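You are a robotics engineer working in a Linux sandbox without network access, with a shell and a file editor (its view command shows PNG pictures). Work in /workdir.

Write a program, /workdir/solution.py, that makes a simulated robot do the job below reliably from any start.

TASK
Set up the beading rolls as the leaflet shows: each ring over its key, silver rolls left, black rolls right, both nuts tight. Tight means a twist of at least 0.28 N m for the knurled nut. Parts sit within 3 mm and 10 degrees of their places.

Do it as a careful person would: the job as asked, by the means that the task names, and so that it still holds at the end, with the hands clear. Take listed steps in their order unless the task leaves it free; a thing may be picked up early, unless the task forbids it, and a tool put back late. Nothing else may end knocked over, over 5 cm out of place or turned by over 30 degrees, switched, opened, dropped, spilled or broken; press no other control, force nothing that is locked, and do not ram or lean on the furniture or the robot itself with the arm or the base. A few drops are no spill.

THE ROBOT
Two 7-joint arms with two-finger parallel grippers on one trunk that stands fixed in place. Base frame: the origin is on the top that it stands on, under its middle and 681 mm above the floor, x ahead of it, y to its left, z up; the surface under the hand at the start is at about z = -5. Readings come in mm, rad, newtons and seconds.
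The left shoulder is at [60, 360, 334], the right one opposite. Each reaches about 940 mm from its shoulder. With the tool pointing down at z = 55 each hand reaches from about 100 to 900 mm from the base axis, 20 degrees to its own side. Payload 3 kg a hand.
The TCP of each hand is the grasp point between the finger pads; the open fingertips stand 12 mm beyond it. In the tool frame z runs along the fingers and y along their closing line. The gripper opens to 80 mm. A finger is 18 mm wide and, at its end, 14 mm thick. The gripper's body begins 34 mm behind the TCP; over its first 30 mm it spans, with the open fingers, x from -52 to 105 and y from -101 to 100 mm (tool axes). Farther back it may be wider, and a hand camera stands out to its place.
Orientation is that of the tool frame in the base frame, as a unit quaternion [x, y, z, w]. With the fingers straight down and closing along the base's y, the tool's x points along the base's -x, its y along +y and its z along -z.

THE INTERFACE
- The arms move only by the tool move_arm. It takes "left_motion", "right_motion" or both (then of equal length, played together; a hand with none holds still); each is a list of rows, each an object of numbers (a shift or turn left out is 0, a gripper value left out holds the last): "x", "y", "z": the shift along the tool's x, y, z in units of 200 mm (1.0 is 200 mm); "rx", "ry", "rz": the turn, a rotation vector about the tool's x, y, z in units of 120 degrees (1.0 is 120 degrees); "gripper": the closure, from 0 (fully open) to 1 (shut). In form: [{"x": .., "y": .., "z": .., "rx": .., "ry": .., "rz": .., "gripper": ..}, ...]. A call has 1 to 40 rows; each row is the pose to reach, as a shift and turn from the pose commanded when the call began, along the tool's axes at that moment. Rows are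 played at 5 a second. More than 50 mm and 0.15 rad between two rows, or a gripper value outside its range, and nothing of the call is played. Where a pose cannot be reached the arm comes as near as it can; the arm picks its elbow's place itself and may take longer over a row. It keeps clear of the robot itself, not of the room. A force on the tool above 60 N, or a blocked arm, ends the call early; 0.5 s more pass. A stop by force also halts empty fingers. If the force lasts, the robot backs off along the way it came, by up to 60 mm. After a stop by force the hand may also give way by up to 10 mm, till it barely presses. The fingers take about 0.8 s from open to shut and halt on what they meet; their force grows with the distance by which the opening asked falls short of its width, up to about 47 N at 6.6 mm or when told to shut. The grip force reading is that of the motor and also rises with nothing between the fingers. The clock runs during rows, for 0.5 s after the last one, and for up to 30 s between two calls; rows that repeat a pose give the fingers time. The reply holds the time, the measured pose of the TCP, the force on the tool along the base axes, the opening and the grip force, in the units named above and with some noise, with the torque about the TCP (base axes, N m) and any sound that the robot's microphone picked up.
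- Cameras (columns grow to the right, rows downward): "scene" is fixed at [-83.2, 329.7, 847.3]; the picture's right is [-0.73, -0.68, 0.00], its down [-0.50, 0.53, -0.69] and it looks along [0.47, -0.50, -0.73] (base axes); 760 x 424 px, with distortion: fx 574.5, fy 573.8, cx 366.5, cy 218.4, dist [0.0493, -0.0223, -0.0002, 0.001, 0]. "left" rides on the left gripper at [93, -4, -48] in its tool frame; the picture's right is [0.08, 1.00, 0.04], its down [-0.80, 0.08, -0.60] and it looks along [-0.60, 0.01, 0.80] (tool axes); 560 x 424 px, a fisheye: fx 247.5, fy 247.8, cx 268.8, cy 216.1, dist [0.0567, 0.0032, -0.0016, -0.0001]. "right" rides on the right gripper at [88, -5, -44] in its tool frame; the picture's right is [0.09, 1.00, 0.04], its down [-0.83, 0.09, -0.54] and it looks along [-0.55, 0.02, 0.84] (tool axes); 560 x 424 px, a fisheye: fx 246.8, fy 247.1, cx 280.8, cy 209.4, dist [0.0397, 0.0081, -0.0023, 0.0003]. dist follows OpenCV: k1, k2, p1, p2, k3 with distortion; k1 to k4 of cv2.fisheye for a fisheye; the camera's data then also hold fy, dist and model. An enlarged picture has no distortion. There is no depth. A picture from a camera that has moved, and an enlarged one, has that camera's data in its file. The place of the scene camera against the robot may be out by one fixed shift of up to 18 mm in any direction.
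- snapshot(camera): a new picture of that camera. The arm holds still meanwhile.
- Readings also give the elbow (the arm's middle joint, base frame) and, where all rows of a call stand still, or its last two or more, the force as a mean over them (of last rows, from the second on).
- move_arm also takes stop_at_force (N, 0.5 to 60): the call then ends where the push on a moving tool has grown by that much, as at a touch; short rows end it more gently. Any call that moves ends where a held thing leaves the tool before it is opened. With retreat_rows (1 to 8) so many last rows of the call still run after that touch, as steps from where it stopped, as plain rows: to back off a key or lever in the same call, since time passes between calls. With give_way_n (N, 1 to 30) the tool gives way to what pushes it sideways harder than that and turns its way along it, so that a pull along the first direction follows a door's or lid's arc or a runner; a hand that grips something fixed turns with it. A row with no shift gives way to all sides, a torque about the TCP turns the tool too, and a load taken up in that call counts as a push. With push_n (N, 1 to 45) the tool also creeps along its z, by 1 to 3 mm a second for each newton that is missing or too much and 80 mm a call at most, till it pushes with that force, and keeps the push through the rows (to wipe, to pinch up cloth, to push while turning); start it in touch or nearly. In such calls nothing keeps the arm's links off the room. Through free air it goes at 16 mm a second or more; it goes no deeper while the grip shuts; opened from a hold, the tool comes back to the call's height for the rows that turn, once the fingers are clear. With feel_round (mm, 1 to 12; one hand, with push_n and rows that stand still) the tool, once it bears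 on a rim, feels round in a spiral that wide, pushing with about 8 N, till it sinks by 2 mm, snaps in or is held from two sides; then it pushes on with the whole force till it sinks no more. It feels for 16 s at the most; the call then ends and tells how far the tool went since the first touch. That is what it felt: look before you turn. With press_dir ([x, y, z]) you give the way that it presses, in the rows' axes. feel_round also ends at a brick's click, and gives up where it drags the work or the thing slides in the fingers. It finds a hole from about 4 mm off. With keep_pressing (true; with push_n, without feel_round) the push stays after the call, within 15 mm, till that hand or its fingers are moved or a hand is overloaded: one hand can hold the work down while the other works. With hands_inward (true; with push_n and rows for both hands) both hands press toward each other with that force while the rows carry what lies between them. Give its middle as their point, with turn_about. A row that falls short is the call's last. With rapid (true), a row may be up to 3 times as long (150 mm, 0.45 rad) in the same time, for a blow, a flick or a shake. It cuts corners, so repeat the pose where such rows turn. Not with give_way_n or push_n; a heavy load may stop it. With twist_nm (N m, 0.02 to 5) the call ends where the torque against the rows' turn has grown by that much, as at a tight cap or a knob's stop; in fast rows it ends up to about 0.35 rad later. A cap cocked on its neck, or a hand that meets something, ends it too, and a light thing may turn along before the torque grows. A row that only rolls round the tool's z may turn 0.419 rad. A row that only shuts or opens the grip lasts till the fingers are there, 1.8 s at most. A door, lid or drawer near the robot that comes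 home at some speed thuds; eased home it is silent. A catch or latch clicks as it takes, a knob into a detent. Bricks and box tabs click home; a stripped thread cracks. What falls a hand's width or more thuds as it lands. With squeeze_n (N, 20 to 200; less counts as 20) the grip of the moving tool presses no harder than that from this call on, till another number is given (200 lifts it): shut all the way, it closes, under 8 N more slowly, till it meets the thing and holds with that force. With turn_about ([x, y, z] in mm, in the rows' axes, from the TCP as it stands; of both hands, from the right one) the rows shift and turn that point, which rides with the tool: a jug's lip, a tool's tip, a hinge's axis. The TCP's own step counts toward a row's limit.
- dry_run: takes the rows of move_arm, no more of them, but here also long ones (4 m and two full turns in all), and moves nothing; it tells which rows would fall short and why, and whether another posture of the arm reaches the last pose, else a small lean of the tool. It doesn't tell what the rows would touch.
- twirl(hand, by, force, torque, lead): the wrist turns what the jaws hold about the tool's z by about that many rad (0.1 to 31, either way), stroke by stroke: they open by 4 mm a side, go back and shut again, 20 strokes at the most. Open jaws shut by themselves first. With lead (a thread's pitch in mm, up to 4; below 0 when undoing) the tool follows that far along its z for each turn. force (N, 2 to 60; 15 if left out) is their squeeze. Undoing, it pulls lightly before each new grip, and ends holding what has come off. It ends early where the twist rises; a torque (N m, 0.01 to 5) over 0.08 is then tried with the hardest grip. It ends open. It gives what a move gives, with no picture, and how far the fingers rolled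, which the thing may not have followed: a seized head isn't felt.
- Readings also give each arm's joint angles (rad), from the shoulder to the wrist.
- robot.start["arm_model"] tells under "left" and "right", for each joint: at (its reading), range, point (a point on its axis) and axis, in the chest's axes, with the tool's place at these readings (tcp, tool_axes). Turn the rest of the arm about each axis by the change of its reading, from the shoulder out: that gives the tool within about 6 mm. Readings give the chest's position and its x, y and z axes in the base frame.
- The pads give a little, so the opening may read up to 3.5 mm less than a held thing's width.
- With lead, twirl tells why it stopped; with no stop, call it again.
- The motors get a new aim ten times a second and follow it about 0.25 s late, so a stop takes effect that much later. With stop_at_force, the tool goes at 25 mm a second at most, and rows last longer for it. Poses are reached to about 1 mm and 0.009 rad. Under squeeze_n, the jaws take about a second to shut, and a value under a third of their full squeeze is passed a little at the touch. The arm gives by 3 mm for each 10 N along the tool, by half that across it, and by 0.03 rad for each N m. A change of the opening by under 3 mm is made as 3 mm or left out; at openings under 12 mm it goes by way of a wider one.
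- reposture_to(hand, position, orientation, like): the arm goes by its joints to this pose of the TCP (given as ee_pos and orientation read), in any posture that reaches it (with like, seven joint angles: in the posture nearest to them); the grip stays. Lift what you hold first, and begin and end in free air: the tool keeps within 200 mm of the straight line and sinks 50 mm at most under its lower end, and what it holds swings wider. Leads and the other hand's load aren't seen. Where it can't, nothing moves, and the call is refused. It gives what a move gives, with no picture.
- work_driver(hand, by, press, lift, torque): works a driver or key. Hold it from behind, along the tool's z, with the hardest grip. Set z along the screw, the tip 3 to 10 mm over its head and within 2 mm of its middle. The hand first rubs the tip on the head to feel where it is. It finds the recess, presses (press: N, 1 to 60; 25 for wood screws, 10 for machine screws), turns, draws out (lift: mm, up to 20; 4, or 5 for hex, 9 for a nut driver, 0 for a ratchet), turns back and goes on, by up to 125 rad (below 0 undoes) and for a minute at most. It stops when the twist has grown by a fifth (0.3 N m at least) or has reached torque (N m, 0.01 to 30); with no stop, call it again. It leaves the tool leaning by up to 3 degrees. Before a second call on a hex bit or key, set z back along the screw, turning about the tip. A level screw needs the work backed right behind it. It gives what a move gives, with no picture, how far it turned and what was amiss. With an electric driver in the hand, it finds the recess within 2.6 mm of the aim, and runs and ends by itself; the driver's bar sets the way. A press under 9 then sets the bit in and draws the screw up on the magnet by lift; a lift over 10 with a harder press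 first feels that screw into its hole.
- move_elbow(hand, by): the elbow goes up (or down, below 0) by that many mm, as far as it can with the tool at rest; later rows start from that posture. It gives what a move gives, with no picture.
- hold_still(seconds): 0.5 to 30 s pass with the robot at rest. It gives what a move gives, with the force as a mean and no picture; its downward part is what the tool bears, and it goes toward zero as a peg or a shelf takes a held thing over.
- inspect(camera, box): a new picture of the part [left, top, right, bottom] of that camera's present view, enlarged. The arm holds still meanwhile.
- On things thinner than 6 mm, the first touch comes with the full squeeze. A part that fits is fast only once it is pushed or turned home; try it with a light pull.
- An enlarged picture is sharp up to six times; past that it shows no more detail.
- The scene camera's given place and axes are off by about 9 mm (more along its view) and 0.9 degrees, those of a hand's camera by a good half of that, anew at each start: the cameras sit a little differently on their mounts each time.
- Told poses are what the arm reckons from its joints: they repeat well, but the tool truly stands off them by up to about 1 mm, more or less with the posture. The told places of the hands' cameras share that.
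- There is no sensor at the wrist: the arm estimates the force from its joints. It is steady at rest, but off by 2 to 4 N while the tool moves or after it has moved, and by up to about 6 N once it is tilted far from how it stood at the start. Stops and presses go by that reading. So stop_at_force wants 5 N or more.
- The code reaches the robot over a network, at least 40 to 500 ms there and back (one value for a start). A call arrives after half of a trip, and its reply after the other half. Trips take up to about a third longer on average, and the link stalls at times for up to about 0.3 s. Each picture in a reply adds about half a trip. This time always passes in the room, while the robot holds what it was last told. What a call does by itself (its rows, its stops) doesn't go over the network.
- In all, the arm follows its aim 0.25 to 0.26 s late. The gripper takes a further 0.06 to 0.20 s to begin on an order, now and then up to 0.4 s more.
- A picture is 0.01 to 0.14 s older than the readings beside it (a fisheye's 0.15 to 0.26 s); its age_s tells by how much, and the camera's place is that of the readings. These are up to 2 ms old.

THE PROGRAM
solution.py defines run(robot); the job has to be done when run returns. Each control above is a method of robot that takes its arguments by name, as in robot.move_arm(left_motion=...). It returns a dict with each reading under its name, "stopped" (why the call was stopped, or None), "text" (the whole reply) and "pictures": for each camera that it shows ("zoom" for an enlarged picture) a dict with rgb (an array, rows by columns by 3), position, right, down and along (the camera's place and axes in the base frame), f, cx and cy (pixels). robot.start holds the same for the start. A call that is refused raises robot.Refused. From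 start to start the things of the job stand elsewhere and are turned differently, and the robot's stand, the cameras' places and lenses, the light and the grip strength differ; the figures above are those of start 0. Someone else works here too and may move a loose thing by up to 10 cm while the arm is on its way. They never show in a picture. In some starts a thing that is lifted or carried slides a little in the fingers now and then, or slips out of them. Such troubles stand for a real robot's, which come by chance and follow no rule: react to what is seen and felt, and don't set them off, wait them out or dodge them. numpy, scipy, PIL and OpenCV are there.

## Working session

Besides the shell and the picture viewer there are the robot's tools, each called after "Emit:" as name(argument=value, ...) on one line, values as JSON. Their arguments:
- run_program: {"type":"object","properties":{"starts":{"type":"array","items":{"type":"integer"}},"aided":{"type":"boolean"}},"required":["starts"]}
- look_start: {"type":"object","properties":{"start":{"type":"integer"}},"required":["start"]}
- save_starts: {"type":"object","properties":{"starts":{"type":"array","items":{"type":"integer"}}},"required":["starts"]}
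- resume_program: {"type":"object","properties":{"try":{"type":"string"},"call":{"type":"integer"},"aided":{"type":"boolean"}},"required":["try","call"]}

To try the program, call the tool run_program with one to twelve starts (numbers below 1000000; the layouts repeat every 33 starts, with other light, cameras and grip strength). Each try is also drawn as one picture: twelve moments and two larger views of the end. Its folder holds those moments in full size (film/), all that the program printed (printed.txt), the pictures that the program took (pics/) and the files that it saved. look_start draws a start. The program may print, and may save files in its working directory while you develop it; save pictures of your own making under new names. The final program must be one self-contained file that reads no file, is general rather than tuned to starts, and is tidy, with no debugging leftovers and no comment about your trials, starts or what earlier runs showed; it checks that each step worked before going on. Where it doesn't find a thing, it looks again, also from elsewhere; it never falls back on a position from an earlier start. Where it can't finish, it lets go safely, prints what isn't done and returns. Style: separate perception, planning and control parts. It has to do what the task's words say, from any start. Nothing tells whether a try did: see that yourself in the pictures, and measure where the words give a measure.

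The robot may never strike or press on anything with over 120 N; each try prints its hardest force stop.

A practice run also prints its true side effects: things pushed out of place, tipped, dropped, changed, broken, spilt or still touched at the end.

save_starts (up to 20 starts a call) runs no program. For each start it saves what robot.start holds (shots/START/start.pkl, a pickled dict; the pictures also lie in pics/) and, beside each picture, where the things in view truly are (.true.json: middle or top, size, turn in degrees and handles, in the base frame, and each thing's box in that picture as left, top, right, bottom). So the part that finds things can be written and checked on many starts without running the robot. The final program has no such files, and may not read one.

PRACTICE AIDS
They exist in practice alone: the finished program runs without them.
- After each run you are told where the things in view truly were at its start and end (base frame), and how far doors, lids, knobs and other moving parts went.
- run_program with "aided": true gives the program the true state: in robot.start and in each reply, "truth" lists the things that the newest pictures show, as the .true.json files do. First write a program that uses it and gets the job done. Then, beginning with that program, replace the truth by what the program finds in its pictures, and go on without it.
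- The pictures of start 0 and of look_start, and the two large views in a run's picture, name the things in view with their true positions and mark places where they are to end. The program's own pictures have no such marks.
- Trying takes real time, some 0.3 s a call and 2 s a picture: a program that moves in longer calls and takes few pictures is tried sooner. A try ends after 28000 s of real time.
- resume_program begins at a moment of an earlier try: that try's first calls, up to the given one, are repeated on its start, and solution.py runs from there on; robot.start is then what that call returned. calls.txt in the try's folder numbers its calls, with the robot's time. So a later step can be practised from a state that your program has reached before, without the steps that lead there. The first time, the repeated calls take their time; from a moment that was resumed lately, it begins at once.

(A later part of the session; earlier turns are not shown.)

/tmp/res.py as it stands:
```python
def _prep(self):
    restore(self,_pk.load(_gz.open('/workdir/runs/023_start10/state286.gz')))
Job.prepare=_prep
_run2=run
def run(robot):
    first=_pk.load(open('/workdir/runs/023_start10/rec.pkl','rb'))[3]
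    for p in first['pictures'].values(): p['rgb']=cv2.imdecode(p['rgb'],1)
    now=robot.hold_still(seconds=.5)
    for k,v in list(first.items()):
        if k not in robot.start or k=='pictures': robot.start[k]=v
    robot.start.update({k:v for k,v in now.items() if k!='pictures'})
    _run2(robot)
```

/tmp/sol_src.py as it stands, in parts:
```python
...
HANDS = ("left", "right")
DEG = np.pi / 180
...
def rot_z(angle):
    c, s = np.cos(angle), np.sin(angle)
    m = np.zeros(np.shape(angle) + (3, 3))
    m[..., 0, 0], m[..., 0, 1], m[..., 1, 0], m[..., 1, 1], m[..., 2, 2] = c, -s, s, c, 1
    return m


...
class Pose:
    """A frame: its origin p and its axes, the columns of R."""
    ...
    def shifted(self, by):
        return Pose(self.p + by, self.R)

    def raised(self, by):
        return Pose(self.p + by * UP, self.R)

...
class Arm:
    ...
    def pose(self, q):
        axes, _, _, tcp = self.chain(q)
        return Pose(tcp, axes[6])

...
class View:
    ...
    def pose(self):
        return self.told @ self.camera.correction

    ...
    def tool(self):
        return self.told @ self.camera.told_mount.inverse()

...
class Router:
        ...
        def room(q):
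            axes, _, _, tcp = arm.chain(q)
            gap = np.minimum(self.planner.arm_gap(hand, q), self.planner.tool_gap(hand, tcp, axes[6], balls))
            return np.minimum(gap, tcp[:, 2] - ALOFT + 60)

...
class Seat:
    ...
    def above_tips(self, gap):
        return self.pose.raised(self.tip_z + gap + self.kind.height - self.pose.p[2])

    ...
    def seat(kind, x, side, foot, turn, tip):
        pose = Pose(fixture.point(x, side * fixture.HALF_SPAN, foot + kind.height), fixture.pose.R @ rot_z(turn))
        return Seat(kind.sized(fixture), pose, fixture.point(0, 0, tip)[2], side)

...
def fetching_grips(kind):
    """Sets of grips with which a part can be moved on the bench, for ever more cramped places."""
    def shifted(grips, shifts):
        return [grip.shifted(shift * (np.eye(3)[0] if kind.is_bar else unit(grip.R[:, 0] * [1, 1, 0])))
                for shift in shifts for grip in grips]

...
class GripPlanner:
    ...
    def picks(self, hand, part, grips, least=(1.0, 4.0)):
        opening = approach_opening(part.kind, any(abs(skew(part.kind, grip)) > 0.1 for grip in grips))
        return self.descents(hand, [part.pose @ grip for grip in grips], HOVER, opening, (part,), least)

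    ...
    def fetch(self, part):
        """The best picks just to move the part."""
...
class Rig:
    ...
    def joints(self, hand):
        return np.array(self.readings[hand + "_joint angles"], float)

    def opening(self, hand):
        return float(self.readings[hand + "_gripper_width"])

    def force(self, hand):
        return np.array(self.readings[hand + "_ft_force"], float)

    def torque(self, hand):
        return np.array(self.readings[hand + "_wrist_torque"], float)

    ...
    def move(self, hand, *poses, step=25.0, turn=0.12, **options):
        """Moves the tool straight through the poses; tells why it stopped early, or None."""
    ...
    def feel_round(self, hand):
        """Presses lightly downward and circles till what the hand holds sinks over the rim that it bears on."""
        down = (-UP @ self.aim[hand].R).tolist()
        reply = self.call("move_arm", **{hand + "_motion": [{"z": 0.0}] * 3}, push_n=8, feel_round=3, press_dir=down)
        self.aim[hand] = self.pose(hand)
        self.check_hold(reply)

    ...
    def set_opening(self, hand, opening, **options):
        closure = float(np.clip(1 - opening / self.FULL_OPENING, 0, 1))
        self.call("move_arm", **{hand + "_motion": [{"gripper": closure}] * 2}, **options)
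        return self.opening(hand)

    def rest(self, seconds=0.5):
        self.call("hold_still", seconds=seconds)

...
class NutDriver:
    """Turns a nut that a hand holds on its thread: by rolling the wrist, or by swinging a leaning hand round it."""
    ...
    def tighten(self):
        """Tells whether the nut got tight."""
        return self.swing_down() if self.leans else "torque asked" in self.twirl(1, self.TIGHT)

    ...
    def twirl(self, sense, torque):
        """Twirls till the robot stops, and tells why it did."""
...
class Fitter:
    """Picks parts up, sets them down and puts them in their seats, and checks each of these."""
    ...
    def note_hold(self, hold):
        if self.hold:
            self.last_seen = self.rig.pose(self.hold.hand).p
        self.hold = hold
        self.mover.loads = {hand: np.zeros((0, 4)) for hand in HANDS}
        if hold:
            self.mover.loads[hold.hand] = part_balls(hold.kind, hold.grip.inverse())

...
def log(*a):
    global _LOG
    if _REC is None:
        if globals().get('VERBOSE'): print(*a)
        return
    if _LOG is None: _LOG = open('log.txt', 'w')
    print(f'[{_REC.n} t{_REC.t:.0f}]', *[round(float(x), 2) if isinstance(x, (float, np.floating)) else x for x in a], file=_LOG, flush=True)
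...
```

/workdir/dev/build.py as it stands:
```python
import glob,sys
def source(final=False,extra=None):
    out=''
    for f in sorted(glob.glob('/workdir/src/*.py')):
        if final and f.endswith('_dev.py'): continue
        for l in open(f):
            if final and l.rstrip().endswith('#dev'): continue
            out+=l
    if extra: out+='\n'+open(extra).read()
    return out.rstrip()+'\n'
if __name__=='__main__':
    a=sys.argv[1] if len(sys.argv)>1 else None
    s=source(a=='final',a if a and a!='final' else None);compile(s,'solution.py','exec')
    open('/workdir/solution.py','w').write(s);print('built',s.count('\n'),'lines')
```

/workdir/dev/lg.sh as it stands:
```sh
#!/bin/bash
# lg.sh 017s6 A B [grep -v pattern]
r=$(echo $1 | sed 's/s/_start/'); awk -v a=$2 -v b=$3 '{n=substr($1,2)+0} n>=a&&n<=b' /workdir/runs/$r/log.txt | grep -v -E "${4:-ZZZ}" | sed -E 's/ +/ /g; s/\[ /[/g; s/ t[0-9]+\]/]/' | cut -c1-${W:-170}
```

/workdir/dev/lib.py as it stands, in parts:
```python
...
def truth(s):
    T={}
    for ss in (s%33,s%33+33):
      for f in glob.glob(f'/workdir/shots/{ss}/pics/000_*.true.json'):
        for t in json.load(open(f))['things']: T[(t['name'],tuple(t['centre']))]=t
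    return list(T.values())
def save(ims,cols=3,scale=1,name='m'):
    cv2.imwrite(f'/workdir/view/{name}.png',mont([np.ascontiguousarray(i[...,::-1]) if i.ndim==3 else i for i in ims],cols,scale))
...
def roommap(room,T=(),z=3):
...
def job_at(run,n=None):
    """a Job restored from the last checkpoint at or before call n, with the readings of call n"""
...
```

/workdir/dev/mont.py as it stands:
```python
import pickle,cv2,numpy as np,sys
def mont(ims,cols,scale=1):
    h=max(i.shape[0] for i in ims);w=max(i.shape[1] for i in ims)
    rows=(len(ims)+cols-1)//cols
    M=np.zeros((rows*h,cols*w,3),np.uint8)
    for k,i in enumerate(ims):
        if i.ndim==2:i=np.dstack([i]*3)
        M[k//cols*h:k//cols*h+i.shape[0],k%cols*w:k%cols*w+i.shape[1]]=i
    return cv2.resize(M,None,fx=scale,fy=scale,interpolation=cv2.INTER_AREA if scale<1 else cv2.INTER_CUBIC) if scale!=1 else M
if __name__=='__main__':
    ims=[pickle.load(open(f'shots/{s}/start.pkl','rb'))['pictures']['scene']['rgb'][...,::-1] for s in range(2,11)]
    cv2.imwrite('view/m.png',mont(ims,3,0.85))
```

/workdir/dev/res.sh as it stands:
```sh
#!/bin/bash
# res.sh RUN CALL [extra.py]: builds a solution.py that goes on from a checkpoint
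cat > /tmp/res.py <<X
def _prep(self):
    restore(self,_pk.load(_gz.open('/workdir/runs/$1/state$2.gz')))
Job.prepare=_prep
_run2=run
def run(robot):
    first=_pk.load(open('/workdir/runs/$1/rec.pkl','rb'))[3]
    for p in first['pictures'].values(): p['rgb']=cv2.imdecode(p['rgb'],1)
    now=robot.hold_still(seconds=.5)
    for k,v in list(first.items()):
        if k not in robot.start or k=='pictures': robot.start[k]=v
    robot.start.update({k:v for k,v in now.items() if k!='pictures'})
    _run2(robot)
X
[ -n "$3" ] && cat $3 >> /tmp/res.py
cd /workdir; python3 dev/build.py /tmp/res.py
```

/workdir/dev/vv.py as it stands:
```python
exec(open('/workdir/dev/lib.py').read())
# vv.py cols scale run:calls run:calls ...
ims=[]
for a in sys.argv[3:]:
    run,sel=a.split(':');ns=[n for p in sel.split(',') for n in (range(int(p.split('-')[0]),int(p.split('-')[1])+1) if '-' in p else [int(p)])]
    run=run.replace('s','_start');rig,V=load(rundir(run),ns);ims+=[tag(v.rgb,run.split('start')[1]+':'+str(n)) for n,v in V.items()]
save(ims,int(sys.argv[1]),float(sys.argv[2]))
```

```bash
cd /workdir && cat > exp/n1.py <<'X'
def screw_on(self, seat):
    rig, hold = self.rig, self.hold; h=hold.hand
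    ref=(seat.above_tips(0) @ hold.grip).p
    def rep(t,r=None): log('X',t,rig.pose(h).p-ref,rig.force(h),rig.torque(h)[2],rig.joints(h)[6],rig.opening(h))
    for off in ((0,0),(1.5,0),(-1.5,0),(0,1.5),(0,-1.5),(2.5,0),(0,0)):
        s=replace(seat,pose=seat.pose.shifted([*off,0]))
        rig.move(h, s.above_tips(10) @ hold.grip, s.above_tips(3) @ hold.grip, step=10)
        rig.move(h, s.above_tips(-8) @ hold.grip, step=1, stop_at_force=6); rep(f'touch {off}')
        rig.feel_round(h); rep('felt')
        rig.move(h, rig.aim[h].raised(10))
    rig.move(h, seat.above_tips(-8) @ hold.grip, step=1, stop_at_force=6); rig.feel_round(h); rep('felt')
    self.note_hold(None)
    tight = NutDriver(rig, self.mover.planner, hold, seat, self.fixture.thread_pitch).tighten()
    rig.move(h, rig.aim[h] @ Pose(R=rot_z(-1.0)))
    rig.set_opening(h,0); rig.rest(); rep('grip')
    for i in range(30):
        rig.move(h, rig.aim[h] @ Pose(R=rot_z(0.01 if i<10 else 0.08))); rig.rest(); log('T',i,rig.pose(h).yaw,rig.torque(h)[2],rig.readings.get('heard'))
    raise SystemExit
Fitter.screw_on=screw_on
_r3=run
def run(robot):
    try: _r3(robot)
    except SystemExit: pass
X
dev/res.sh 025_start17 376 exp/n1.py
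```

```text
built 2626 lines
```

Emit:
resume_program(try="025_start17", call=376)

```text
start 17: the program ran to its end; ended at 1331 s after 109 calls; force stops 0; side effects: br nut0 is still touched; picture: runs/026_start17/film.png
truly, at the start (base frame, mm): long spacer middle [291.0, -170.0, 5.0], turned 125.0 degrees; triple ridged roll middle [393.0, -12.0, 5.0], turned 67.0 degrees; short spacer middle [202.0, -85.0, 0.0], turned -135.0 degrees; twin ridged roll middle [413.0, 357.0, 7.0], turned -165.0 degrees; brass bush middle [341.0, 233.0, 0.0], turned 95.0 degrees; long spacer middle [376.0, -131.0, 5.0], turned 96.0 degrees; triple grooved roll middle [227.0, 300.0, 5.0], turned -51.0 degrees; short spacer middle [212.0, 63.0, 0.0], turned -114.0 degrees; brass bush middle [184.0, -241.0, 0.0], turned 110.0 degrees; steady bridge middle [482.0, -371.0, 0.0], turned -151.0 degrees; rim guide middle [515.0, 314.0, 7.0], turned -63.0 degrees; knurled nut middle [308.0, 182.0, 1.0], turned -129.0 degrees; knurled nut middle [207.0, 133.0, 1.0], turned 139.0 degrees; leaflet middle [588.0, -42.0, 124.0], turned -93.0 degrees; cup lid middle [502.0, 499.0, 5.0], turned 96.0 degrees; cup lid middle [356.0, 515.0, 5.0], turned 131.0 degrees
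truly, at the end (base frame, mm): long spacer middle [303.0, -17.0, 26.0], turned -93.0 degrees; triple ridged roll middle [308.0, 56.0, 51.0], turned -94.0 degrees; short spacer middle [308.0, 56.0, 71.0], turned -94.0 degrees; twin ridged roll middle [308.0, 56.0, 92.0], turned -94.0 degrees; brass bush middle [309.0, 56.0, 114.0], turned -94.0 degrees; long spacer middle [308.0, 56.0, 26.0], turned -92.0 degrees; triple grooved roll middle [303.0, -17.0, 51.0], turned -96.0 degrees; short spacer middle [303.0, -17.0, 71.0], turned -93.0 degrees; twin grooved roll middle [303.0, -17.0, 92.0], turned -94.0 degrees; brass bush middle [303.0, -17.0, 114.0], turned -94.0 degrees; steady bridge middle [306.0, 19.0, 130.0], turned -95.0 degrees; rim guide middle [515.0, 314.0, 7.0], turned -63.0 degrees; knurled nut middle [304.0, -17.0, 146.0], turned 133.0 degrees; knurled nut middle [309.0, 56.0, 146.0], turned -51.0 degrees; leaflet middle [588.0, -42.0, 124.0], turned -93.0 degrees
```

```bash
cd /workdir && W=200 dev/lg.sh 026s17 0 999 "way |hop |\] T |changed by as much" | sed "s/move_arm {'stopped': 'stopped in row 3 (right hand)://; s/the right tool went since the first touch//"; grep "\] T " runs/026_start17/log.txt | awk '{printf "%s/%s/%s ",$5,$6,($7=="None"?"":$7)}'
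```

```text
[0] === SEAT right knurled nut cpu 1.3
[0] approach right [308.3 183.19 6.65] cost 2.63 [1.29 0.55 -0.15 2.03 0.14 0.57 0.35]
[5] measure knurled nut [-0.48 0.06 0.74] dz 0.74 dyaw 0.0 q 0.74
[7] grasp -1.44
[8] approach right [303.97 -16.12 151.82] cost 0.24 [0.78 -0.15 0.17 2.64 0.04 0.65 0.29]
[12] held [0.38 0.71 0.12] [-0.25 0.17 -0. ] q 0.67
[12] tip [-0.16 0.6 0. ] 0.66
[14] X touch (0, 0) [-0.14 -0.03 -1.87] [0.3 0.1 -1.5] -0.14 0.3 35.2
[15]  it sank and bears again, or is held from two sides', '': [0.0, 0.0, 0.0]}
[15] X felt [-0.34 -0.03 -3.67] [-0.1 0. 0.9] -0.09 0.3 35.0
[18] X touch (1.5, 0) [1.26 -0.23 -0.57] [0.5 0.1 -0.7] 0.05 0.3 35.0
[19]  it sank and bears again, or is held from two sides', '': [-1.4, -0.1, -3.0]}
[19] X felt [-0.34 -0.63 -3.57] [1. 1.3 -1. ] 0.03 0.3 35.0
[22] X touch (-1.5, 0) [-0.24 -0.43 -3.67] [0.8 -0.7 1.1] -0.07 0.31 35.0
[23]  it sank and bears again, or is held from two sides', '': [0.0, 0.0, 0.0]}
[23] X felt [-0.24 -0.43 -3.67] [0.8 0.6 0.6] -0.06 0.3 35.0
[26] X touch (0, 1.5) [-0.14 1.57 -0.07] [0.3 -1. 0.4] 0.1 0.31 35.0
[27]  it sank and bears again, or is held from two sides', '': [-0.3, -1.7, -3.1]}
[27] X felt [-0.34 -0.53 -3.47] [1.2 0.9 1.6] 0.15 0.3 35.0
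[30] X touch (0, -1.5) [-0.54 -0.43 -3.07] [-0.4 -0.5 0.4] 0.12 0.3 35.0
[31]  it sank and bears again, or is held from two sides', '': [0.0, 0.0, 0.0]}
[31] X felt [-0.54 -0.43 -3.07] [0.1 -0.6 0.1] 0.11 0.31 35.0
[34] X touch (2.5, 0) [2.36 0.17 0.73] [-0.5 -0.1 0.1] 0.1 0.29 35.0
[35]  it sank and bears again, or is held from two sides', '': [-3.1, -1.0, -3.9]}
[35] X felt [-0.64 -0.63 -2.97] [0.4 -0.3 0.1] 0.07 0.31 35.0
[38] X touch (0, 0) [-0.44 -0.73 -3.07] [0.7 -0.2 0.4] 0.04 0.31 35.0
[39]  it sank and bears again, or is held from two sides', '': [0.0, 0.0, 0.0]}
[39] X felt [-0.44 -0.73 -3.07] [0.1 -0.8 0.2] 0.05 0.31 35.0
[42]  it sank and bears again, or is held from two sides', '': [0.0, 0.0, 0.0]}
[42] X felt [-0.64 -0.83 -2.77] [0. 0. -0.4] 0.09 0.3 35.0
[43] twirl {'fingers rolled': 17.104, 'strokes': 6}
[43] twirl [-0.94 -0.43 7.56] [-1. -0.3 -0.9] [0.03 -0.19 0.19] 54.2
[44] twirl {'fingers rolled': 15.708, 'strokes': 6}
[44] twirl [-0.84 -0.83 2.76] [0.2 -0.7 0.8] [0.17 -0.25 0.03] 54.2
[45] twirl {'stopped': 'the twist at the wrist rose to the torque asked for', 'fingers rolled': 5.445, 'strokes': 4}
[45] twirl [-0.84 -0.83 0.56] [0. -0.8 -0.2] [-0.08 -0.07 0.03] 54.5
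[48] X grip [-0.74 -0.63 -14.27] [-0.7 -1. 0.1] 0.24 -0.31 35.2
-1.91/0.33/ -1.92/0.03/ -1.93/0.0/ -1.94/0.5/ -1.95/0.27/ -1.96/0.54/ -1.97/0.42/ -1.97/0.48/ -1.98/0.45/ -1.99/0.63/ -2.07/0.37/ -2.15/0.29/ -2.23/0.27/ -2.31/0.01/ -2.39/0.16/ -2.49/0.1/ -2.57/-0.48/ -2.63/0.58/ -2.7/0.69/ -2.79/0.5/ -2.87/0.42/ -2.96/0.07/ -3.05/-0.26/ -3.13/-0.48/ 3.1/0.56/ 3.02/0.7/ 2.94/0.59/ 2.85/0.42/ 2.77/0.22/ 2.68/-0.05/ 
```

```bash
cd /workdir && cat > solution.py <<'X'
def run(robot):
    f=open('log.txt','w')
    def yaw():
        r=robot.snapshot(camera='scene')
        return [(t['centre'][2],t['yaw']) for t in (r['truth']['things'] if isinstance(r['truth'],dict) else r['truth']) if 'nut' in t['name'] and t['centre'][2]>100]
    print(yaw(),file=f)
    for tq in (0.07,0.15,0.22,0.28,0.36,0.36,0.45,0.55,0.7,1.0,2.0):
        r=robot.twirl(hand='right',by=12,lead=2.2,torque=tq)
        print(tq,r['stopped'],r.get('heard'),r['fingers rolled'],r['strokes'],r['right_ee_pos'][2],yaw(),r['t'],file=f,flush=True)
X
```

```text
(no output)
```

Emit:
resume_program(try="025_start17", call=371, aided=true)

```text
start 17: the program ran to its end; ended at 1370 s after 23 calls; force stops 0; side effects: the hand isn't clear of br nut1; picture: runs/027_start17/film.png
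truly, at the start (base frame, mm): long spacer middle [291.0, -170.0, 5.0], turned 125.0 degrees; triple ridged roll middle [393.0, -12.0, 5.0], turned 67.0 degrees; short spacer middle [202.0, -85.0, 0.0], turned -135.0 degrees; twin ridged roll middle [413.0, 357.0, 7.0], turned -165.0 degrees; brass bush middle [341.0, 233.0, 0.0], turned 95.0 degrees; long spacer middle [376.0, -131.0, 5.0], turned 96.0 degrees; triple grooved roll middle [227.0, 300.0, 5.0], turned -51.0 degrees; short spacer middle [212.0, 63.0, 0.0], turned -114.0 degrees; brass bush middle [184.0, -241.0, 0.0], turned 110.0 degrees; steady bridge middle [482.0, -371.0, 0.0], turned -151.0 degrees; rim guide middle [515.0, 314.0, 7.0], turned -63.0 degrees; knurled nut middle [308.0, 182.0, 1.0], turned -129.0 degrees; knurled nut middle [207.0, 133.0, 1.0], turned 139.0 degrees; leaflet middle [588.0, -42.0, 124.0], turned -93.0 degrees; cup lid middle [502.0, 499.0, 5.0], turned 96.0 degrees; cup lid middle [356.0, 515.0, 5.0], turned 131.0 degrees
truly, at the end (base frame, mm): long spacer middle [303.0, -17.0, 26.0], turned -93.0 degrees; triple ridged roll middle [308.0, 56.0, 51.0], turned -94.0 degrees; short spacer middle [308.0, 56.0, 71.0], turned -94.0 degrees; twin ridged roll middle [308.0, 56.0, 92.0], turned -94.0 degrees; brass bush middle [308.0, 56.0, 114.0], turned -93.0 degrees; long spacer middle [308.0, 56.0, 26.0], turned -92.0 degrees; triple grooved roll middle [303.0, -17.0, 51.0], turned -96.0 degrees; short spacer middle [303.0, -17.0, 71.0], turned -93.0 degrees; twin grooved roll middle [303.0, -17.0, 92.0], turned -93.0 degrees; brass bush middle [303.0, -17.0, 114.0], turned -94.0 degrees; steady bridge middle [306.0, 19.0, 130.0], turned -95.0 degrees; rim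 guide middle [515.0, 314.0, 7.0], turned -63.0 degrees; knurled nut middle [308.0, 182.0, 1.0], turned -129.0 degrees; knurled nut middle [309.0, 56.0, 146.0], turned -64.0 degrees; leaflet middle [588.0, -42.0, 124.0], turned -93.0 degrees
```

```bash
cd /workdir && cat runs/027*/log.txt; sed -n 33,35p src/24_fixture.py
```

```text
[(147.0, -85.0)]
0.07 the twist at the wrist rose to the torque asked for None 4.416 6 149.7 [(146.0, -2.0)] 951.2
0.15 the twist at the wrist rose to the torque asked for None 0.384 2 149.6 [(146.0, -33.0)] 966.7
0.22 the twist at the wrist rose to the torque asked for None 0.192 2 149.6 [(146.0, -48.0)] 982.3
0.28 the twist at the wrist rose to the torque asked for None 0.035 2 149.5 [(146.0, -49.0)] 997.3
0.36 the twist at the wrist rose to the torque asked for None 0.017 2 149.5 [(146.0, -50.0)] 1012.7
0.36 the twist at the wrist rose to the torque asked for None 2.025 6 149.5 [(146.0, -51.0)] 1061.4
0.45 the twist at the wrist rose to the torque asked for None 6.562 9 150.7 [(146.0, -55.0)] 1148.8
0.55 the twist at the wrist rose to the torque asked for None 7.505 5 152.8 [(146.0, -61.0)] 1191.6
0.7 None None 12.008 5 156.3 [(146.0, -63.0)] 1253.7
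1.0 None None 12.008 5 159.8 [(146.0, -63.0)] 1312.7
2.0 None None 12.008 6 160.6 [(146.0, -64.0)] 1369.0
    def thread_pitch(self):
        return 2.15 * self.stretch
```

```bash
cd /workdir && cat src/30_room.py src/12_solid.py; sed -n 1,135p src/40_planner.py
```

```text
# ======================================================================================
# Perception: what stands in the way
# ======================================================================================

class Room:
    """The bench, its walls and the things on it.

    The base and the parts are solids. Other things are not told apart: all space up to their
    greatest height counts as taken until a camera has seen the mat through it.
    """

    CELL = 8.0
    LOW, HIGH = np.array([-72.0, -1104.0, 0.0]), np.array([960.0, 720.0, 320.0])

    def __init__(self, shoulders):
        steps = [np.arange(low, high, self.CELL, dtype=np.float32) for low, high in zip(self.LOW, self.HIGH)]
        self.cells = np.stack(np.meshgrid(*steps, indexing="ij"), -1)
        self.unseen = np.ones(self.cells.shape[:3], bool)
        self.sights = {}
        self.mounts = [mount_solid(shoulder) for shoulder in shoulders]
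        self.fixed, self.mounted, self.loose, self.mistaken = [], [], [], []
        self.bench_z = 0.0
        self.walls = [(np.array([1.0, 0, 0]), 560.0), (np.array([0, -1.0, 0]), 500.0)]
        self.excused_below = np.zeros(self.cells.shape[:2])
        self.excused_below[self.cells[:, :, 0, 0] < 20] = np.inf
        for solid in self.mounts + MAST_SOLIDS:
            self.excuse(solid, 60, np.inf)
        self.update()

    def excuse(self, solid, margin, headroom):
        """Notes that what hides the mat round a solid is that solid itself."""
        near = solid.distance_in_plan(self.cells[:, :, 0]) < margin
        self.excused_below[near] = np.maximum(self.excused_below[near], solid.top + headroom)

    def add_fixture(self, fixture):
        self.bench_z = fixture.bench_z
        self.fixed = fixture.solids()
        self.excuse(fixture.plate, 12, np.inf)
        self.excuse(fixture.plate, 32, 40)

    def add(self, part):
        """Notes a loose part; nothing else can stand where it stands."""
        self.loose.append(part)
        self.mistaken = [other for other in self.mistaken if other.solid.distance_in_plan(part.pose.p) > part.kind.radius]

    def carve(self, view, palette):
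        """Frees the cells through which a view shows the mat or a part that stands on it."""
        mat = cv2.medianBlur((palette.share(view, "mat") > 0.5).astype(np.uint8), 5)
        for part in self.loose:
            corners = part.pose.apply(part.kind.hull(4))
            if (view.pose.local(corners)[:, 2] > 50).all():
                cv2.fillConvexPoly(mat, cv2.convexHull(view.project(corners).round().astype(np.int32)), 1)
        mat[open_pixels(view) < 0.5] = 0
        mat[[0, -1]] = mat[:, [0, -1]] = 0
        inside = cv2.distanceTransform(mat, cv2.DIST_L2, 3) / view.lens.focal[0]

        def shows_mat(points):
            local = view.pose.local(points)
            return view.sample(inside, view.lens.pixels(local)) * local[..., 2] > 0.6 * self.CELL

        self.unseen[self.unseen] = ~shows_mat(self.cells[self.unseen])
        self.mistaken = [part for part in self.mistaken if not shows_mat(part.pose.p[None])[0]]
        ground = self.cells[:, :, 0]
        steepness = unit(view.pose.p - ground)[..., 2] * seen_in(view, ground, 8)
        self.sights[tuple(view.told.p)] = steepness.astype(np.float32), shows_mat(ground)

    def forget_views(self):
        self.unseen[:], self.sights = True, {}

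    def mat_votes(self):
        """Where on the bench one of the steepest views shows the mat, and where one of them does not."""
        if not self.sights:
            return np.zeros(self.cells.shape[:2], bool), np.ones(self.cells.shape[:2], bool)
        steepness, shown = (np.array(stack) for stack in zip(*self.sights.values()))
        among_steepest = steepness >= np.maximum(np.sort(steepness, 0)[-3:][0], 0.85 * steepness.max(0))
        return (among_steepest & shown).any(0), (among_steepest & ~shown).any(0)

    def find_walls(self):
        """Fences the far and the right side off along the mat as far as it has been seen, leaning in for safety."""
        bare, covered = self.mat_votes()
        mat = ndimage.binary_opening(bare & ~covered, iterations=3)
        labels, _ = ndimage.label(ndimage.binary_dilation(mat, iterations=4))
        points = self.cells[:, :, 0][mat & (labels == np.bincount(labels[mat]).argmax())]
        normals = circle(1, 0, (about(15, 5) - [[0], [90]]).ravel() * DEG)
        self.walls = [(normal + 0.04 * UP, np.sort(points @ normal)[-8] + 2 * self.CELL) for normal in normals]

    def update(self):
        """Works out the distance to the taken cells: those that rise from where the mat is covered."""
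        covered = ndimage.binary_dilation(self.mat_votes()[1], iterations=2)
        for part in self.loose:
            self.excuse(part.solid, 8, 16)
        taken = self.unseen & covered[..., None] & (self.cells[..., 2] >= self.excused_below[..., None])
        for level in range(4, taken.shape[2]):
            taken[:, :, level] &= ndimage.binary_dilation(taken[:, :, level - 2:level].any(2))
        self.heights = np.where(taken, self.cells[..., 2], -1).max(2)
        levels = np.arange(self.cells.shape[2] + 16) * self.CELL
        self.field = ndimage.distance_transform_edt(levels > self.heights[..., None]).astype(np.float32) * self.CELL

    def distance_to_walls(self, points):
        normals, distances = map(np.array, zip(*self.walls))
        return (distances - points @ normals.T).min(-1)

    def distance(self, points, ignore=()):
        """The distance from each point to the nearest thing, leaving out the parts in `ignore`."""
        index = np.moveaxis((points - self.LOW) / self.CELL, -1, 0)
        beyond = np.maximum(np.maximum(self.LOW - points, points - self.HIGH), 0).max(-1)
        gap = np.maximum(ndimage.map_coordinates(self.field, index, order=1, mode="nearest"), beyond)
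        gap = np.minimum(gap, self.distance_to_walls(points))
        if BENCH not in ignore:
            gap = np.minimum(gap, points[..., 2] - self.bench_z)
        parts = self.mounted + self.loose + self.mistaken
        solids = self.mounts + self.fixed + [part.solid for part in parts if part not in ignore]
        for solid in solids:
            near = (points[..., 2] < solid.top + 100) & (np.abs(points[..., :2] - solid.centre[:2]).max(-1) < solid.reach + 100)
            if near.any():
                gap[near] = np.minimum(gap[near], solid.distance(points[near]))
        return gap


BENCH = "the bench top"

@dataclass
class Solid:
    """An upright prism from the bench up to `top`: a rectangle of half sides `half`, grown by `radius`."""
    centre: tuple
    top: float
    radius: float = 0.0
    half: tuple = (0.0, 0.0)
    yaw: float = 0.0

    @property
    def reach(self):
        return np.hypot(*self.half) + self.radius

    def distance_in_plan(self, points):
        flat = np.abs((points[..., :2] - self.centre[:2]) @ rot_z(self.yaw)[:2, :2]) - self.half
        outside = np.maximum(flat, 0)
        return np.hypot(outside[..., 0], outside[..., 1]) + np.minimum(flat.max(-1), 0) - self.radius

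    def distance(self, points):
        across, above = self.distance_in_plan(points), points[..., 2] - self.top
        return np.hypot(np.maximum(across, 0), np.maximum(above, 0)) + np.minimum(np.maximum(across, above), 0)


def pedestal_solids(shoulder):
    x, y, z = shoulder
    return [Solid((x, y), z, 60), Solid((x - 43, y), 60, 40, (75, 50)), Solid((x - 30, y), 140, 55, (38, 12))]


def mount_solid(shoulder):
    return Solid((shoulder[0] - 23, shoulder[1]), 0, 0, (108, 105))


MAST_SOLIDS = [Solid((0, 0), 70, 52), Solid((0, 0), 150, 42, (28, 0)), Solid((-25, 0), 900, 30, (25, 8))]


# ======================================================================================
# Planning: room for the arms, and their postures
# ======================================================================================

HAND_BALLS = np.array(
    [(x, y, -46, 14) for x in (-8, 8) for y in np.linspace(-90, 90, 11)]
    + [(0, y, -78, 27) for y in np.linspace(-78, 78, 7)]
    + [(0, y, -118, 26) for y in (-78, -50, 50, 78)]
    + [(-41, y, z, 18) for y in (-10, 10) for z in (-55, -70)]
    + [(92, -2, -66, 27), (62, 0, -80, 11), (44, 0, -86, 11)]
    + [(0, 0, z, 48) for z in (-128, -160, -192, -222)], float)

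ARM_BALLS = [
    (0, "shoulder", [(0, 70, 0, 62), (0, -70, 0, 62), (0, -35, -80, 62)]),
    (2, "shoulder", [(0, 0, 115, 72), (0, 0, 195, 62), (40, 30, 260, 62)]),
    (3, "elbow", [(0, 55, 0, 58), (0, -55, 0, 58), (-60, -20, 65, 62), (-82, 0, 140, 60)]),
    (4, "wrist", [(0, 10, -190, 58), (0, 65, -130, 45), (0, 90, -65, 42), (0, 80, 0, 55)]),
    (5, "wrist", [(0, 0, 0, 55), (-45, 0, 0, 50)])]
NEAR_SHOULDER, NEAR_WRIST = slice(0, 4), slice(-4, None)

PARKED = np.array([0, -0.6, 0, 1.6, 0, 1.7, 0.0])
TRAVEL_GAP = 25.0
LEAST_SLACK = 0.03


def finger_balls(opening):
    half = opening / 2
    return np.array([(x, s * (half + out), z, r) for s in (-1, 1) for x in (-3.5, 3.5)
                     for out, z, r in ((7, 5, 7.5), (7, -5, 7.5), (16, -17, 8), (20, -28, 8))], float)


def place_balls(balls, p, R):
    """The middles of balls, given in a frame, for a batch of poses of that frame."""
    return p[..., None, :] + balls[:, :3] @ np.swapaxes(R, -1, -2)


class Planner:
    """Chooses postures that keep an arm off the room, the other arm and itself."""

    def __init__(self, arms, room, joints_of):
        self.arms = arms
        self.room = room
        self.joints_of = joints_of
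        self.resting = {hand: self.body_balls(hand, joints_of(hand)) for hand in HANDS}
        self.barred = {hand: [] for hand in HANDS}

    def arm_balls(self, hand, q):
        arm = self.arms[hand]
        axes, elbow, wrist, tcp = arm.chain(q)
        origins = {"shoulder": np.broadcast_to(arm.shoulder, elbow.shape), "elbow": elbow, "wrist": wrist}
        links = [(np.array(balls) * [1, arm.sense[0], 1, 1], origins[at], axes[i]) for i, at, balls in ARM_BALLS]
        middles = np.concatenate([place_balls(*link) for link in links], -2)
        return middles, np.concatenate([link[0][:, 3] for link in links]), tcp, axes[6]

    def body_balls(self, hand, q):
        """A few large balls that hold the whole arm with its hand."""
        hand_balls = np.array([(0, 60, -65, 65), (0, -60, -65, 65), (0, 0, -25, 55), (85, 0, -66, 38),
                               (0, 0, -140, 60), (0, 0, -215, 55)], float)
        middles, radii, tcp, axes = self.arm_balls(hand, q)
        return np.concatenate([middles, place_balls(hand_balls, tcp, axes)], -2), np.r_[radii, hand_balls[:, 3]]

    def note_resting(self, hand):
        """Notes the posture in which an arm waits while the other one works."""
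        self.resting[hand] = self.body_balls(hand, self.joints_of(hand))

    def distance_to_robot(self, hand, points):
        """The distance to the mast and to the other arm with its pedestal, less the margin that the robot keeps."""
        other = other_hand(hand)
        middles, radii = self.resting[other]
        square = (points ** 2).sum(-1)[..., None] - 2 * points @ middles.T + (middles ** 2).sum(-1)
        gaps = [(np.sqrt(np.maximum(square, 0)) - radii).min(-1) - 10]
        gaps += [solid.distance(points) - 32 for solid in pedestal_solids(self.arms[other].shoulder)]
        return np.minimum.reduce(gaps + [solid.distance(points) for solid in MAST_SOLIDS])

    def distance(self, hand, points, ignore=()):
        gap = np.minimum(self.room.distance(points, ignore), self.distance_to_robot(hand, points))
        for solid in pedestal_solids(self.arms[hand].shoulder):
            gap = np.minimum(gap, solid.distance(points) - 8)
        return gap

    def tool_gap(self, hand, p, R, balls, ignore=()):
        """The room round balls that ride with the tool, for a batch of tool poses."""
        return (self.distance(hand, place_balls(balls, p, R), ignore) - balls[:, 3]).min(-1)

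    def arm_gap(self, hand, q):
        """The room round the links of an arm, and between its hand and its shoulder."""
        middles, radii, tcp, axes = self.arm_balls(hand, q.reshape(-1, 7))
        outer = np.minimum(self.room.distance(middles[:, 4:]), self.distance_to_robot(hand, middles[:, 4:]))
        wrist = self.distance(hand, middles[:, NEAR_WRIST]) - radii[NEAR_WRIST]
        far = np.concatenate([middles[:, NEAR_WRIST], place_balls(HAND_BALLS[22:], tcp, axes)], 1)
        far_radii = np.r_[radii[NEAR_WRIST], HAND_BALLS[22:, 3]]
        own = np.linalg.norm(far[:, :, None] - middles[:, None, NEAR_SHOULDER], axis=-1)
        own = (own - far_radii[:, None] - radii[NEAR_SHOULDER]).min((1, 2))
        return np.minimum.reduce([(outer - radii[4:]).min(-1), wrist.min(-1), own + 10]).reshape(q.shape[:-1])

    def course(self, hand, q, then):
        """The postures that follow from q through the poses `then`, and the greatest strain on the way."""
        arm, stages, sound = self.arms[hand], [q], True
        for p, R in then:
            stages.append(arm.follow(stages[-1], p, R))
            sound &= (np.linalg.norm(arm.chain(stages[-1])[3] - p, axis=-1) < 1) & (np.abs(stages[-1] - stages[-2]).max(-1) < 0.6)
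        stages = np.array(stages)
        return stages, np.where(sound & (arm.slack(stages).min(0) > LEAST_SLACK), arm.strain(stages).max(0), np.inf)

    def crowding(self, hand, stages):
        gap = self.arm_gap(hand, stages).min(0)
        return np.where(gap > 8, 4 * np.exp(-np.maximum(gap, 0) / 20), np.inf)

    def posture_cost(self, hand, q, then=()):
        """How awkward postures are, with those in the poses `then` that follow; infinite if they won't do."""
        stages, strain = self.course(hand, q, then)
        return strain + self.crowding(hand, stages)

    def best_postures(self, hand, p, R, then=()):
        """For each pose the best posture from which the straight moves `then` can follow, and its cost."""
        best, cost = np.zeros((len(p), 7)), np.full(len(p), np.inf)
        q, index = self.arms[hand].postures(p, R, samples=int(np.clip(4000 / len(p), 48, 360)))
        if not len(q):
            return best, cost
        stages, strain = self.course(hand, q, [(next_p[index], next_R[index]) for next_p, next_R in then])
        for barred in self.barred[hand]:
            strain[np.abs(q - barred).max(-1) < 0.5] = np.inf
        for _ in range(12):
            order = np.flatnonzero(strain < cost[index] - 0.3)
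            if not len(order):
                break
            order = order[np.argsort(strain[order])]
            poses, first = np.unique(index[order], return_index=True)
            tried = np.full((len(p), 7), np.inf)
            tried[poses] = q[order[first]]
            each = strain[order[first]] + self.crowding(hand, stages[:, order[first]])
            better = each < cost[poses]
            best[poses[better]], cost[poses[better]] = tried[poses[better]], each[better]
            strain[np.abs(q - tried[index]).max(-1) < 0.25] = np.inf
        return best, cost
```

```bash
cd /workdir && cat > /tmp/a.py <<'X'
exec(open('/workdir/dev/lib.py').read())
job=job_at('025_start16');room=job.room
print([(p.kind.name,p.pose.p.round()) for p in room.loose],room.walls)
im=roommap(room,truth(16),4);print(im.shape);save([im[100:700,250:1150]],1,.8)
X
python3 /tmp/a.py
```

```text
[('rim guide', array([388., 250.,  28.])), ('knurled nut', array([394.,  36.,  16.]))] [(array([ 0.97, -0.26,  0.04]), np.float64(780.0921407772993)), (array([ 0.98, -0.17,  0.04]), np.float64(751.4176373549823)), (array([ 1.  , -0.09,  0.04]), np.float64(721.0023801586975)), (array([1.  , 0.  , 0.04]), np.float64(688.0)), (array([1.  , 0.09, 0.04]), np.float64(713.827610012046)), (array([0.98, 0.17, 0.04]), np.float64(758.800981055984)), (array([0.97, 0.26, 0.04]), np.float64(799.836717690617)), (array([-0.26, -0.97,  0.04]), np.float64(520.7581258930516)), (array([-0.17, -0.98,  0.04]), np.float64(540.1652837640426)), (array([-0.09, -1.  ,  0.04]), np.float64(556.1380301589057)), (array([ 0.  , -1.  ,  0.04]), np.float64(568.0)), (array([ 0.09, -1.  ,  0.04]), np.float64(610.9206073524857)), (array([ 0.17, -0.98,  0.04]), np.float64(655.9243242387994)), (array([ 0.26, -0.97,  0.04]), np.float64(697.3098793957337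))]
(516, 912, 3)
```

View /workdir/view/m.png

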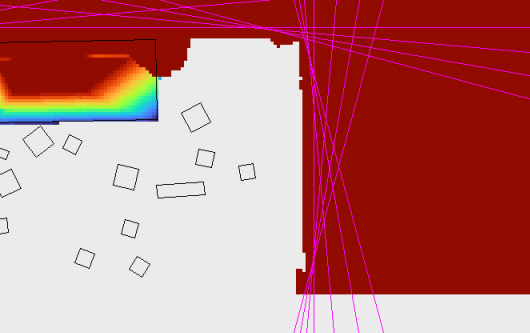

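```bash
cd /workdir && cat > /tmp/a.py <<'X'
exec(open('/workdir/dev/lib.py').read())
import time
job=job_at('025_start16');room=job.room;G=job.grips;part=room.loose[1];M=room.mounted
for n in (0,4,8,11,12):
    room.mounted=M[:n];t=time.time()
    print(n,[(a.hand,round(a.cost,1),round(180-a.tool.tilt/DEG),round(a.tool.yaw/DEG)) for a in G.fetch(part)],round(time.time()-t,1))
for least in ((1,2),(0,0),(0,-3),(0,-6)):
    for gi,grips in enumerate(fetching_grips(part.kind)):
        P=[p for h in HANDS for p in G.picks(h,part,grips,least) if np.isfinite(p.cost)];P.sort(key=lambda a:a.cost)
        print(least,gi,len(P),[(a.hand,round(a.cost,1),round(180-a.tool.tilt/DEG),round(a.tool.yaw/DEG)) for a in P[:2]])
X
python3 /tmp/a.py | sed 's/np.float64//g'
```

```text
0 [('left', (6.6), 17, 43), ('right', (7.5), 17, 43)] 3.1
4 [] 3.6
8 [] 4.7
11 [] 5.4
12 [] 5.7
(1, 2) 0 0 []
(1, 2) 1 0 []
(1, 2) 2 0 []
(0, 0) 0 0 []
(0, 0) 1 0 []
(0, 0) 2 0 []
(0, -3) 0 0 []
(0, -3) 1 0 []
(0, -3) 2 0 []
(0, -6) 0 0 []
(0, -6) 1 0 []
(0, -6) 2 10 [('right', (3.7), 27, 155), ('left', (3.8), 27, 155)]
```

```bash
cd /workdir && sed -n 1,112p src/22_image.py; sed -n 45,91p src/20_camera.py; sed -n 135,172p src/40_planner.py; grep -n "^def \|^class \|    def " src/10_geometry.py | cut -d: -f2- | tr '\n' ';' | sed 's/  */ /g'; grep -A4 "^def tool_axes" src/10_geometry.py
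```

```text
# ======================================================================================
# Perception: colours and edges
# ======================================================================================

def chroma(rgb):
    """Colour without brightness: the logarithms of green over red and of blue over green."""
    return np.diff(np.log(np.asarray(rgb, np.float32) + 6), axis=-1)


def ramp(value, low, high):
    return np.clip((value - low) / (high - low), 0, 1)


class Palette:
    """Sorts pixels by colour, with white and the mat's green as they look in this light."""

    def __init__(self, views):
        colours = np.concatenate([cv2.GaussianBlur(v.rgb, (0, 0), 1.5)[::4, ::4].reshape(-1, 3) for v in views])
        tones, green = chroma(colours), colours[:, 1]
        pale = (np.abs(tones) < 0.25).all(1) & (tones @ [1, -1] < 0.2) & (colours.max(1) < 245)
        self.white = np.median(tones[pale & (green >= np.percentile(green[pale], 60))], 0)
        tones = tones - self.white
        greenish = (tones[:, 0] > 0.1) & (tones @ [1, -1] > 0.18) & (np.abs(tones) < 0.7).all(1)
        self.mat = np.median(tones[greenish], 0)

    def share(self, view, colour):
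        """An image that tells, from 0 to 1, how much each pixel has a colour."""
        return self.percentages(view)[colour] / np.float32(100)

    def share_at(self, view, colour, points):
        return view.sample(self.percentages(view)[colour], view.project(points)) / 100

    def mean_share(self, views, colour, points):
        """How much of a colour shows at these points, as a mean over the views that see them."""
        total, count = np.zeros(points.shape[:-1], np.float32), np.zeros(points.shape[:-1], np.float32)
        for view in views:
            pixels = view.project(points)
            weight = view.sample(open_pixels(view), pixels)
            total += weight * view.sample(self.percentages(view)[colour], pixels) / 100
            count += weight
        return total / np.maximum(count, 1e-3)

    def percentages(self, view):
        if view.shares is None:
            rgb = cv2.GaussianBlur(view.rgb.astype(np.float32), (0, 0), 0.8)
            tone = chroma(rgb) - self.white
            cool, size = tone.sum(-1), np.linalg.norm(self.mat)
            along, across = tone @ self.mat / size ** 2, np.abs(tone @ (self.mat[::-1] * [1, -1])) / size
            blue = ramp(np.minimum(tone[..., 1], 0.6 * cool), 0.12, 0.26)
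            warm, yellowness = ramp(-cool, 0.25, 0.45), tone[..., 1] / np.minimum(cool, -0.01)
            mat = ramp(along, 0.4, 0.65) * ramp(across, 0.3, 0.18) * (1 - warm) * (1 - blue)
            brass, red = warm * ramp(yellowness, 0.55, 0.68), warm * ramp(yellowness, 0.33, 0.22)
            grey = np.clip(1 - mat - blue - warm, 0, 1)
            mat_level = np.median(rgb[mat > 0.5, 1]) if (mat > 0.5).mean() > 0.02 else 80.0
            view.shares = {"mat": mat, "blue": blue, "brass": brass, "red": red, "orange": warm - brass - red,
                           "grey": grey, "lightness": rgb[..., 1] / mat_level}
            view.shares = {name: np.clip(100 * image, 0, 255).astype(np.uint8) for name, image in view.shares.items()}
        return view.shares


def seen_in(view, points, margin=2):
    return view.lens.covers(view.project(points), margin) & ~hidden_by_fingers(view, points)


def open_pixels(view):
    """An image that is 1 where the view is not blocked by the hand's fingers."""
    if view.open is None:
        coarse = np.stack(np.meshgrid(*(np.arange(1.5, size, 4) for size in view.lens.size)), -1)
        blocked = hidden_by_fingers(view, view.pose.p + 400 * view.rays(coarse))
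        view.open = cv2.resize(1 - blocked.astype(np.float32), tuple(view.lens.size.tolist()))
    return view.open


def bench_grid(x_range, y_range, z, pitch):
    x, y = np.meshgrid(np.arange(*x_range, pitch), np.arange(*y_range, pitch), indexing="ij")
    return np.stack([x, y, np.full(x.shape, z)], -1).astype(float)


def ring_kernel(inner, outer):
    """A filter that averages over a ring, its radii in pixels."""
    steps = np.arange(-int(outer) - 1, int(outer) + 2)
    radius = np.hypot(*np.meshgrid(steps, steps))
    kernel = np.clip(np.minimum(outer - radius, radius - inner if inner else 1) + 0.5, 0, 1)
    return (kernel / kernel.sum()).astype(np.float32)


def hidden_by_fingers(view, points):
    """Which points a finger of the camera's own hand hides."""
    eye = view.camera.mount.p
    sight = view.tool.local(points) - eye
    sight = np.where(np.abs(sight) < 1e-6, 1e-6, sight)
    hidden = np.zeros(sight.shape[:-1], bool)
    half, slack = view.opening / 2, view.camera.doubt
    for side in (-1, 1):
        for low, high in (((-9, half, -10), (9, half + 14, 12)), ((-11, half + 6, -40), (11, half + 27, -6))):
            ends = (np.array([np.subtract(low, slack), np.add(high, slack)]) * [1, side, 1] - eye)
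            first, second = ends[0] / sight, ends[1] / sight
            enter, leave = np.minimum(first, second).max(-1), np.maximum(first, second).min(-1)
            hidden |= (enter < leave) & (enter < 1)
    return hidden


class Edges:
    """The edges of one view, to be compared with outlines: arrays of points and tangents, (..., 2, 3)."""

    def __init__(self, view, blur=1.0):
        self.view = view
        shade = cv2.GaussianBlur(np.log(view.rgb.astype(np.float32) + 12), (0, 0), blur)
        self.slopes = [cv2.Sobel(shade, cv2.CV_32F, *order, scale=2000 * blur).astype(np.int16) for order in ((1, 0), (0, 1))]
        self.grain = max(float(np.median(np.linalg.norm(np.dstack(self.slopes)[::4, ::4], axis=-1))), 64.0)

    def normals(self, outline):
    @property
    def mount(self):
        return self.told_mount @ self.correction


class View:
    """One enlarged picture of a hand's camera, with the place it was taken from."""

    def __init__(self, picture, camera, opening):
        self.rgb = np.ascontiguousarray(picture["rgb"], np.uint8)
        self.lens = Lens(picture)
        self.camera = camera
        self.opening = opening
        self.told = told_camera_pose(picture)
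        self.shares = self.open = None

    @property
    def pose(self):
        return self.told @ self.camera.correction

    @property
    def tool(self):
        return self.told @ self.camera.told_mount.inverse()

    def project(self, points):
        return self.lens.pixels(self.pose.local(points))

    def rays(self, pixels):
        flat = (np.asarray(pixels, float) - self.lens.centre) / self.lens.focal
        return unit(np.concatenate([flat, np.ones(flat.shape[:-1] + (1,))], -1)) @ self.pose.R.T

    def on_plane(self, pixels, z):
        rays, eye = self.rays(pixels), self.pose.p
        return eye + rays * ((z - eye[2]) / np.minimum(rays[..., 2], -1e-3))[..., None]

    def pixels_per_mm(self, point):
        return self.lens.focal[0] / max(self.pose.local(point)[2], 1.0)

    def sample(self, image, pixels):
        """The values of an image of this view's size at these pixels; zero outside it."""
        flat = np.clip(pixels, -5, 5000).reshape(-1, 2).astype(np.float32)
        padded = np.zeros((-(-len(flat) // 1024) * 1024, 2), np.float32)
        padded[:len(flat)] = flat
        values = cv2.remap(image, padded.reshape(-1, 1024, 2), None, cv2.INTER_LINEAR).astype(np.float32, copy=False)
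        return values.reshape((len(padded),) + image.shape[2:])[:len(flat)].reshape(pixels.shape[:-1] + image.shape[2:])


        return best, cost

    def swivel_range(self, hand, centre):
        """How far an arm can swing its tool, either way from where it is, round an upright axis through a point."""
        arm, limits = self.arms[hand], []
        tool = Pose(centre).inverse() @ arm.pose(self.joints_of(hand))
        for step in (-0.05, 0.05):
            q, turn = self.joints_of(hand), 0.0
            while abs(turn) < 1.4:
                pose = Pose(centre, rot_z(turn + step)) @ tool
                q, before = arm.follow(q, pose.p, pose.R), q
                if (arm.slack(q) < min(0.12, arm.slack(before)) or np.abs(q - before).max() > 0.15
                        or self.arm_gap(hand, q) < 6 or self.tool_gap(hand, pose.p, pose.R, HAND_BALLS) < 6):
                    break
                turn += step
            limits.append(turn)
        return limits

    def look_postures(self, hand, mount, eyes, target, balls, yaws=None):
        """Postures, best first with their costs, that put the camera at one of `eyes`, facing `target`."""
        yaws = np.arange(-180, 180, 20) * DEG if yaws is None else yaws
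        sight = mount.R @ [0, -np.sin(SIGHT_RISE), np.cos(SIGHT_RISE)]
        upright = tool_axes(np.asarray(yaws), np.arctan2(-sight[0], sight[2]))
        p, R = [], []
        for eye in eyes:
            swing = Rotation.align_vectors([unit(np.subtract(target, eye))], [-UP])[0].as_matrix()
            R.append(swing @ upright)
            p.append(eye - R[-1] @ mount.p)
        p, R = np.concatenate(p), np.concatenate(R)
        preference = np.repeat(np.arange(len(eyes)), len(yaws)) * 0.05
        roomy = self.tool_gap(hand, p, R, balls) > TRAVEL_GAP
        if not roomy.any():
            return []
        q, cost = self.best_postures(hand, p[roomy], R[roomy])
        cost += preference[roomy] + 0.25 * np.abs(q - self.joints_of(hand)).max(-1)
        return [(cost[i], q[i]) for i in np.argsort(cost) if np.isfinite(cost[i])]


def unit(v):;def wrap(angle, period=2 * np.pi):;def rot_y(angle):;def rot_z(angle):;def from_rotvec(v):;def to_rotvec(m):;def tool_axes(yaw, pitch=0.0):;class Pose:; def __init__(self, p=(0, 0, 0), R=None):; def __matmul__(self, other):; def inverse(self):; def apply(self, points):; def local(self, points):; def shifted(self, by):; def raised(self, by):; def toward(self, other, share):; def gap(self, other):; def yaw(self):; def tilt(self):;def circle(radius, z, angles):;def segment(a, b, count, trim=0.0):;class Arm:; def __init__(self, model, chest):; def chain(self, q):; def pose(self, q):; def slack(self, q):; def postures(self, p, R, samples=72):; def follow(self, q, p, R, rounds=3):; def trace(self, q, p, R):; def strain(self, q):;def tool_axes(yaw, pitch=0.0):
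    """Fingers down, camera facing along `yaw`; a positive pitch swings the camera over the fingers."""
    return rot_z(yaw) @ rot_y(np.pi + pitch)
```

```bash
cd /workdir && W=150 dev/lg.sh 025s24 125 185 "way |hop |False$" | head -32; python3 dev/vv.py 4 0.42 025s24:134-175
```

```text
[128] measure long spacer [-2.62 -2.79 0.99] dz 0.99 dyaw 0.26 q 0.56
[130] grasp -1.28
[131] approach left [376.11 -60.48 22.77] cost 4.11 [0.84 0.48 0.12 2.04 -0.19 0.97 0.77]
[133] move_arm {'stopped': 'stopped in row 9 (left hand): the held thing left the tool', 'heard': 'thud'}
[133] TROUBLE Slipped('the part slipped out of the fingers')
[140] stock long spacer [432.05 -1.54 23.78] 69.59 0.36 (0.36, 1.7, 2.34, 1, 1.0) True
[140] approach right [432.05 -1.54 20.78] cost 4.9 [0.11 0.46 0.44 2.51 -0.7 -0.21 -3.17]
[145] measure short spacer [0.85 9.65 -7. ] dz 3.42 dyaw -27.33 q 0.08
[145] TROUBLE Lost('it is not where it was seen')
[152] stock long spacer [256.51 69.03 23.78] 123.8 0.38 (0.38, -0.9, 2.03, 1, 1.0) True
[152] approach right [256.51 69.03 20.78] cost 6.01 [0.33 0.35 0.79 2.53 0.96 0.24 1.11]
[160] measure short spacer [-8.97 4.17 -12.79] dz -2.37 dyaw -40.44 q 0.14
[160] TROUBLE Lost('it is not where it was seen')
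[167] stock long spacer [346.82 55.08 23.78] 24.59 0.47 (0.47, -0.7, 1.08, 1, 1.0) True
[167] approach right [346.82 55.08 20.78] cost 5.32 [0.34 0.38 0.56 2.4 -1.71 0.38 -1.12]
[176] measure short spacer [6.35 0.53 -7.14] dz 3.28 dyaw 2.42 q 0.24
[176] TROUBLE Lost('it is not where it was seen')
[183] stock long spacer [432.11 22.15 23.78] -144.26 0.51 (0.51, -0.4, 1.07, 1, 1.0) True
[183] approach right [432.11 22.15 20.78] cost 3.39 [0.59 0.56 0.15 1.91 0.15 1.12 0.37]
```

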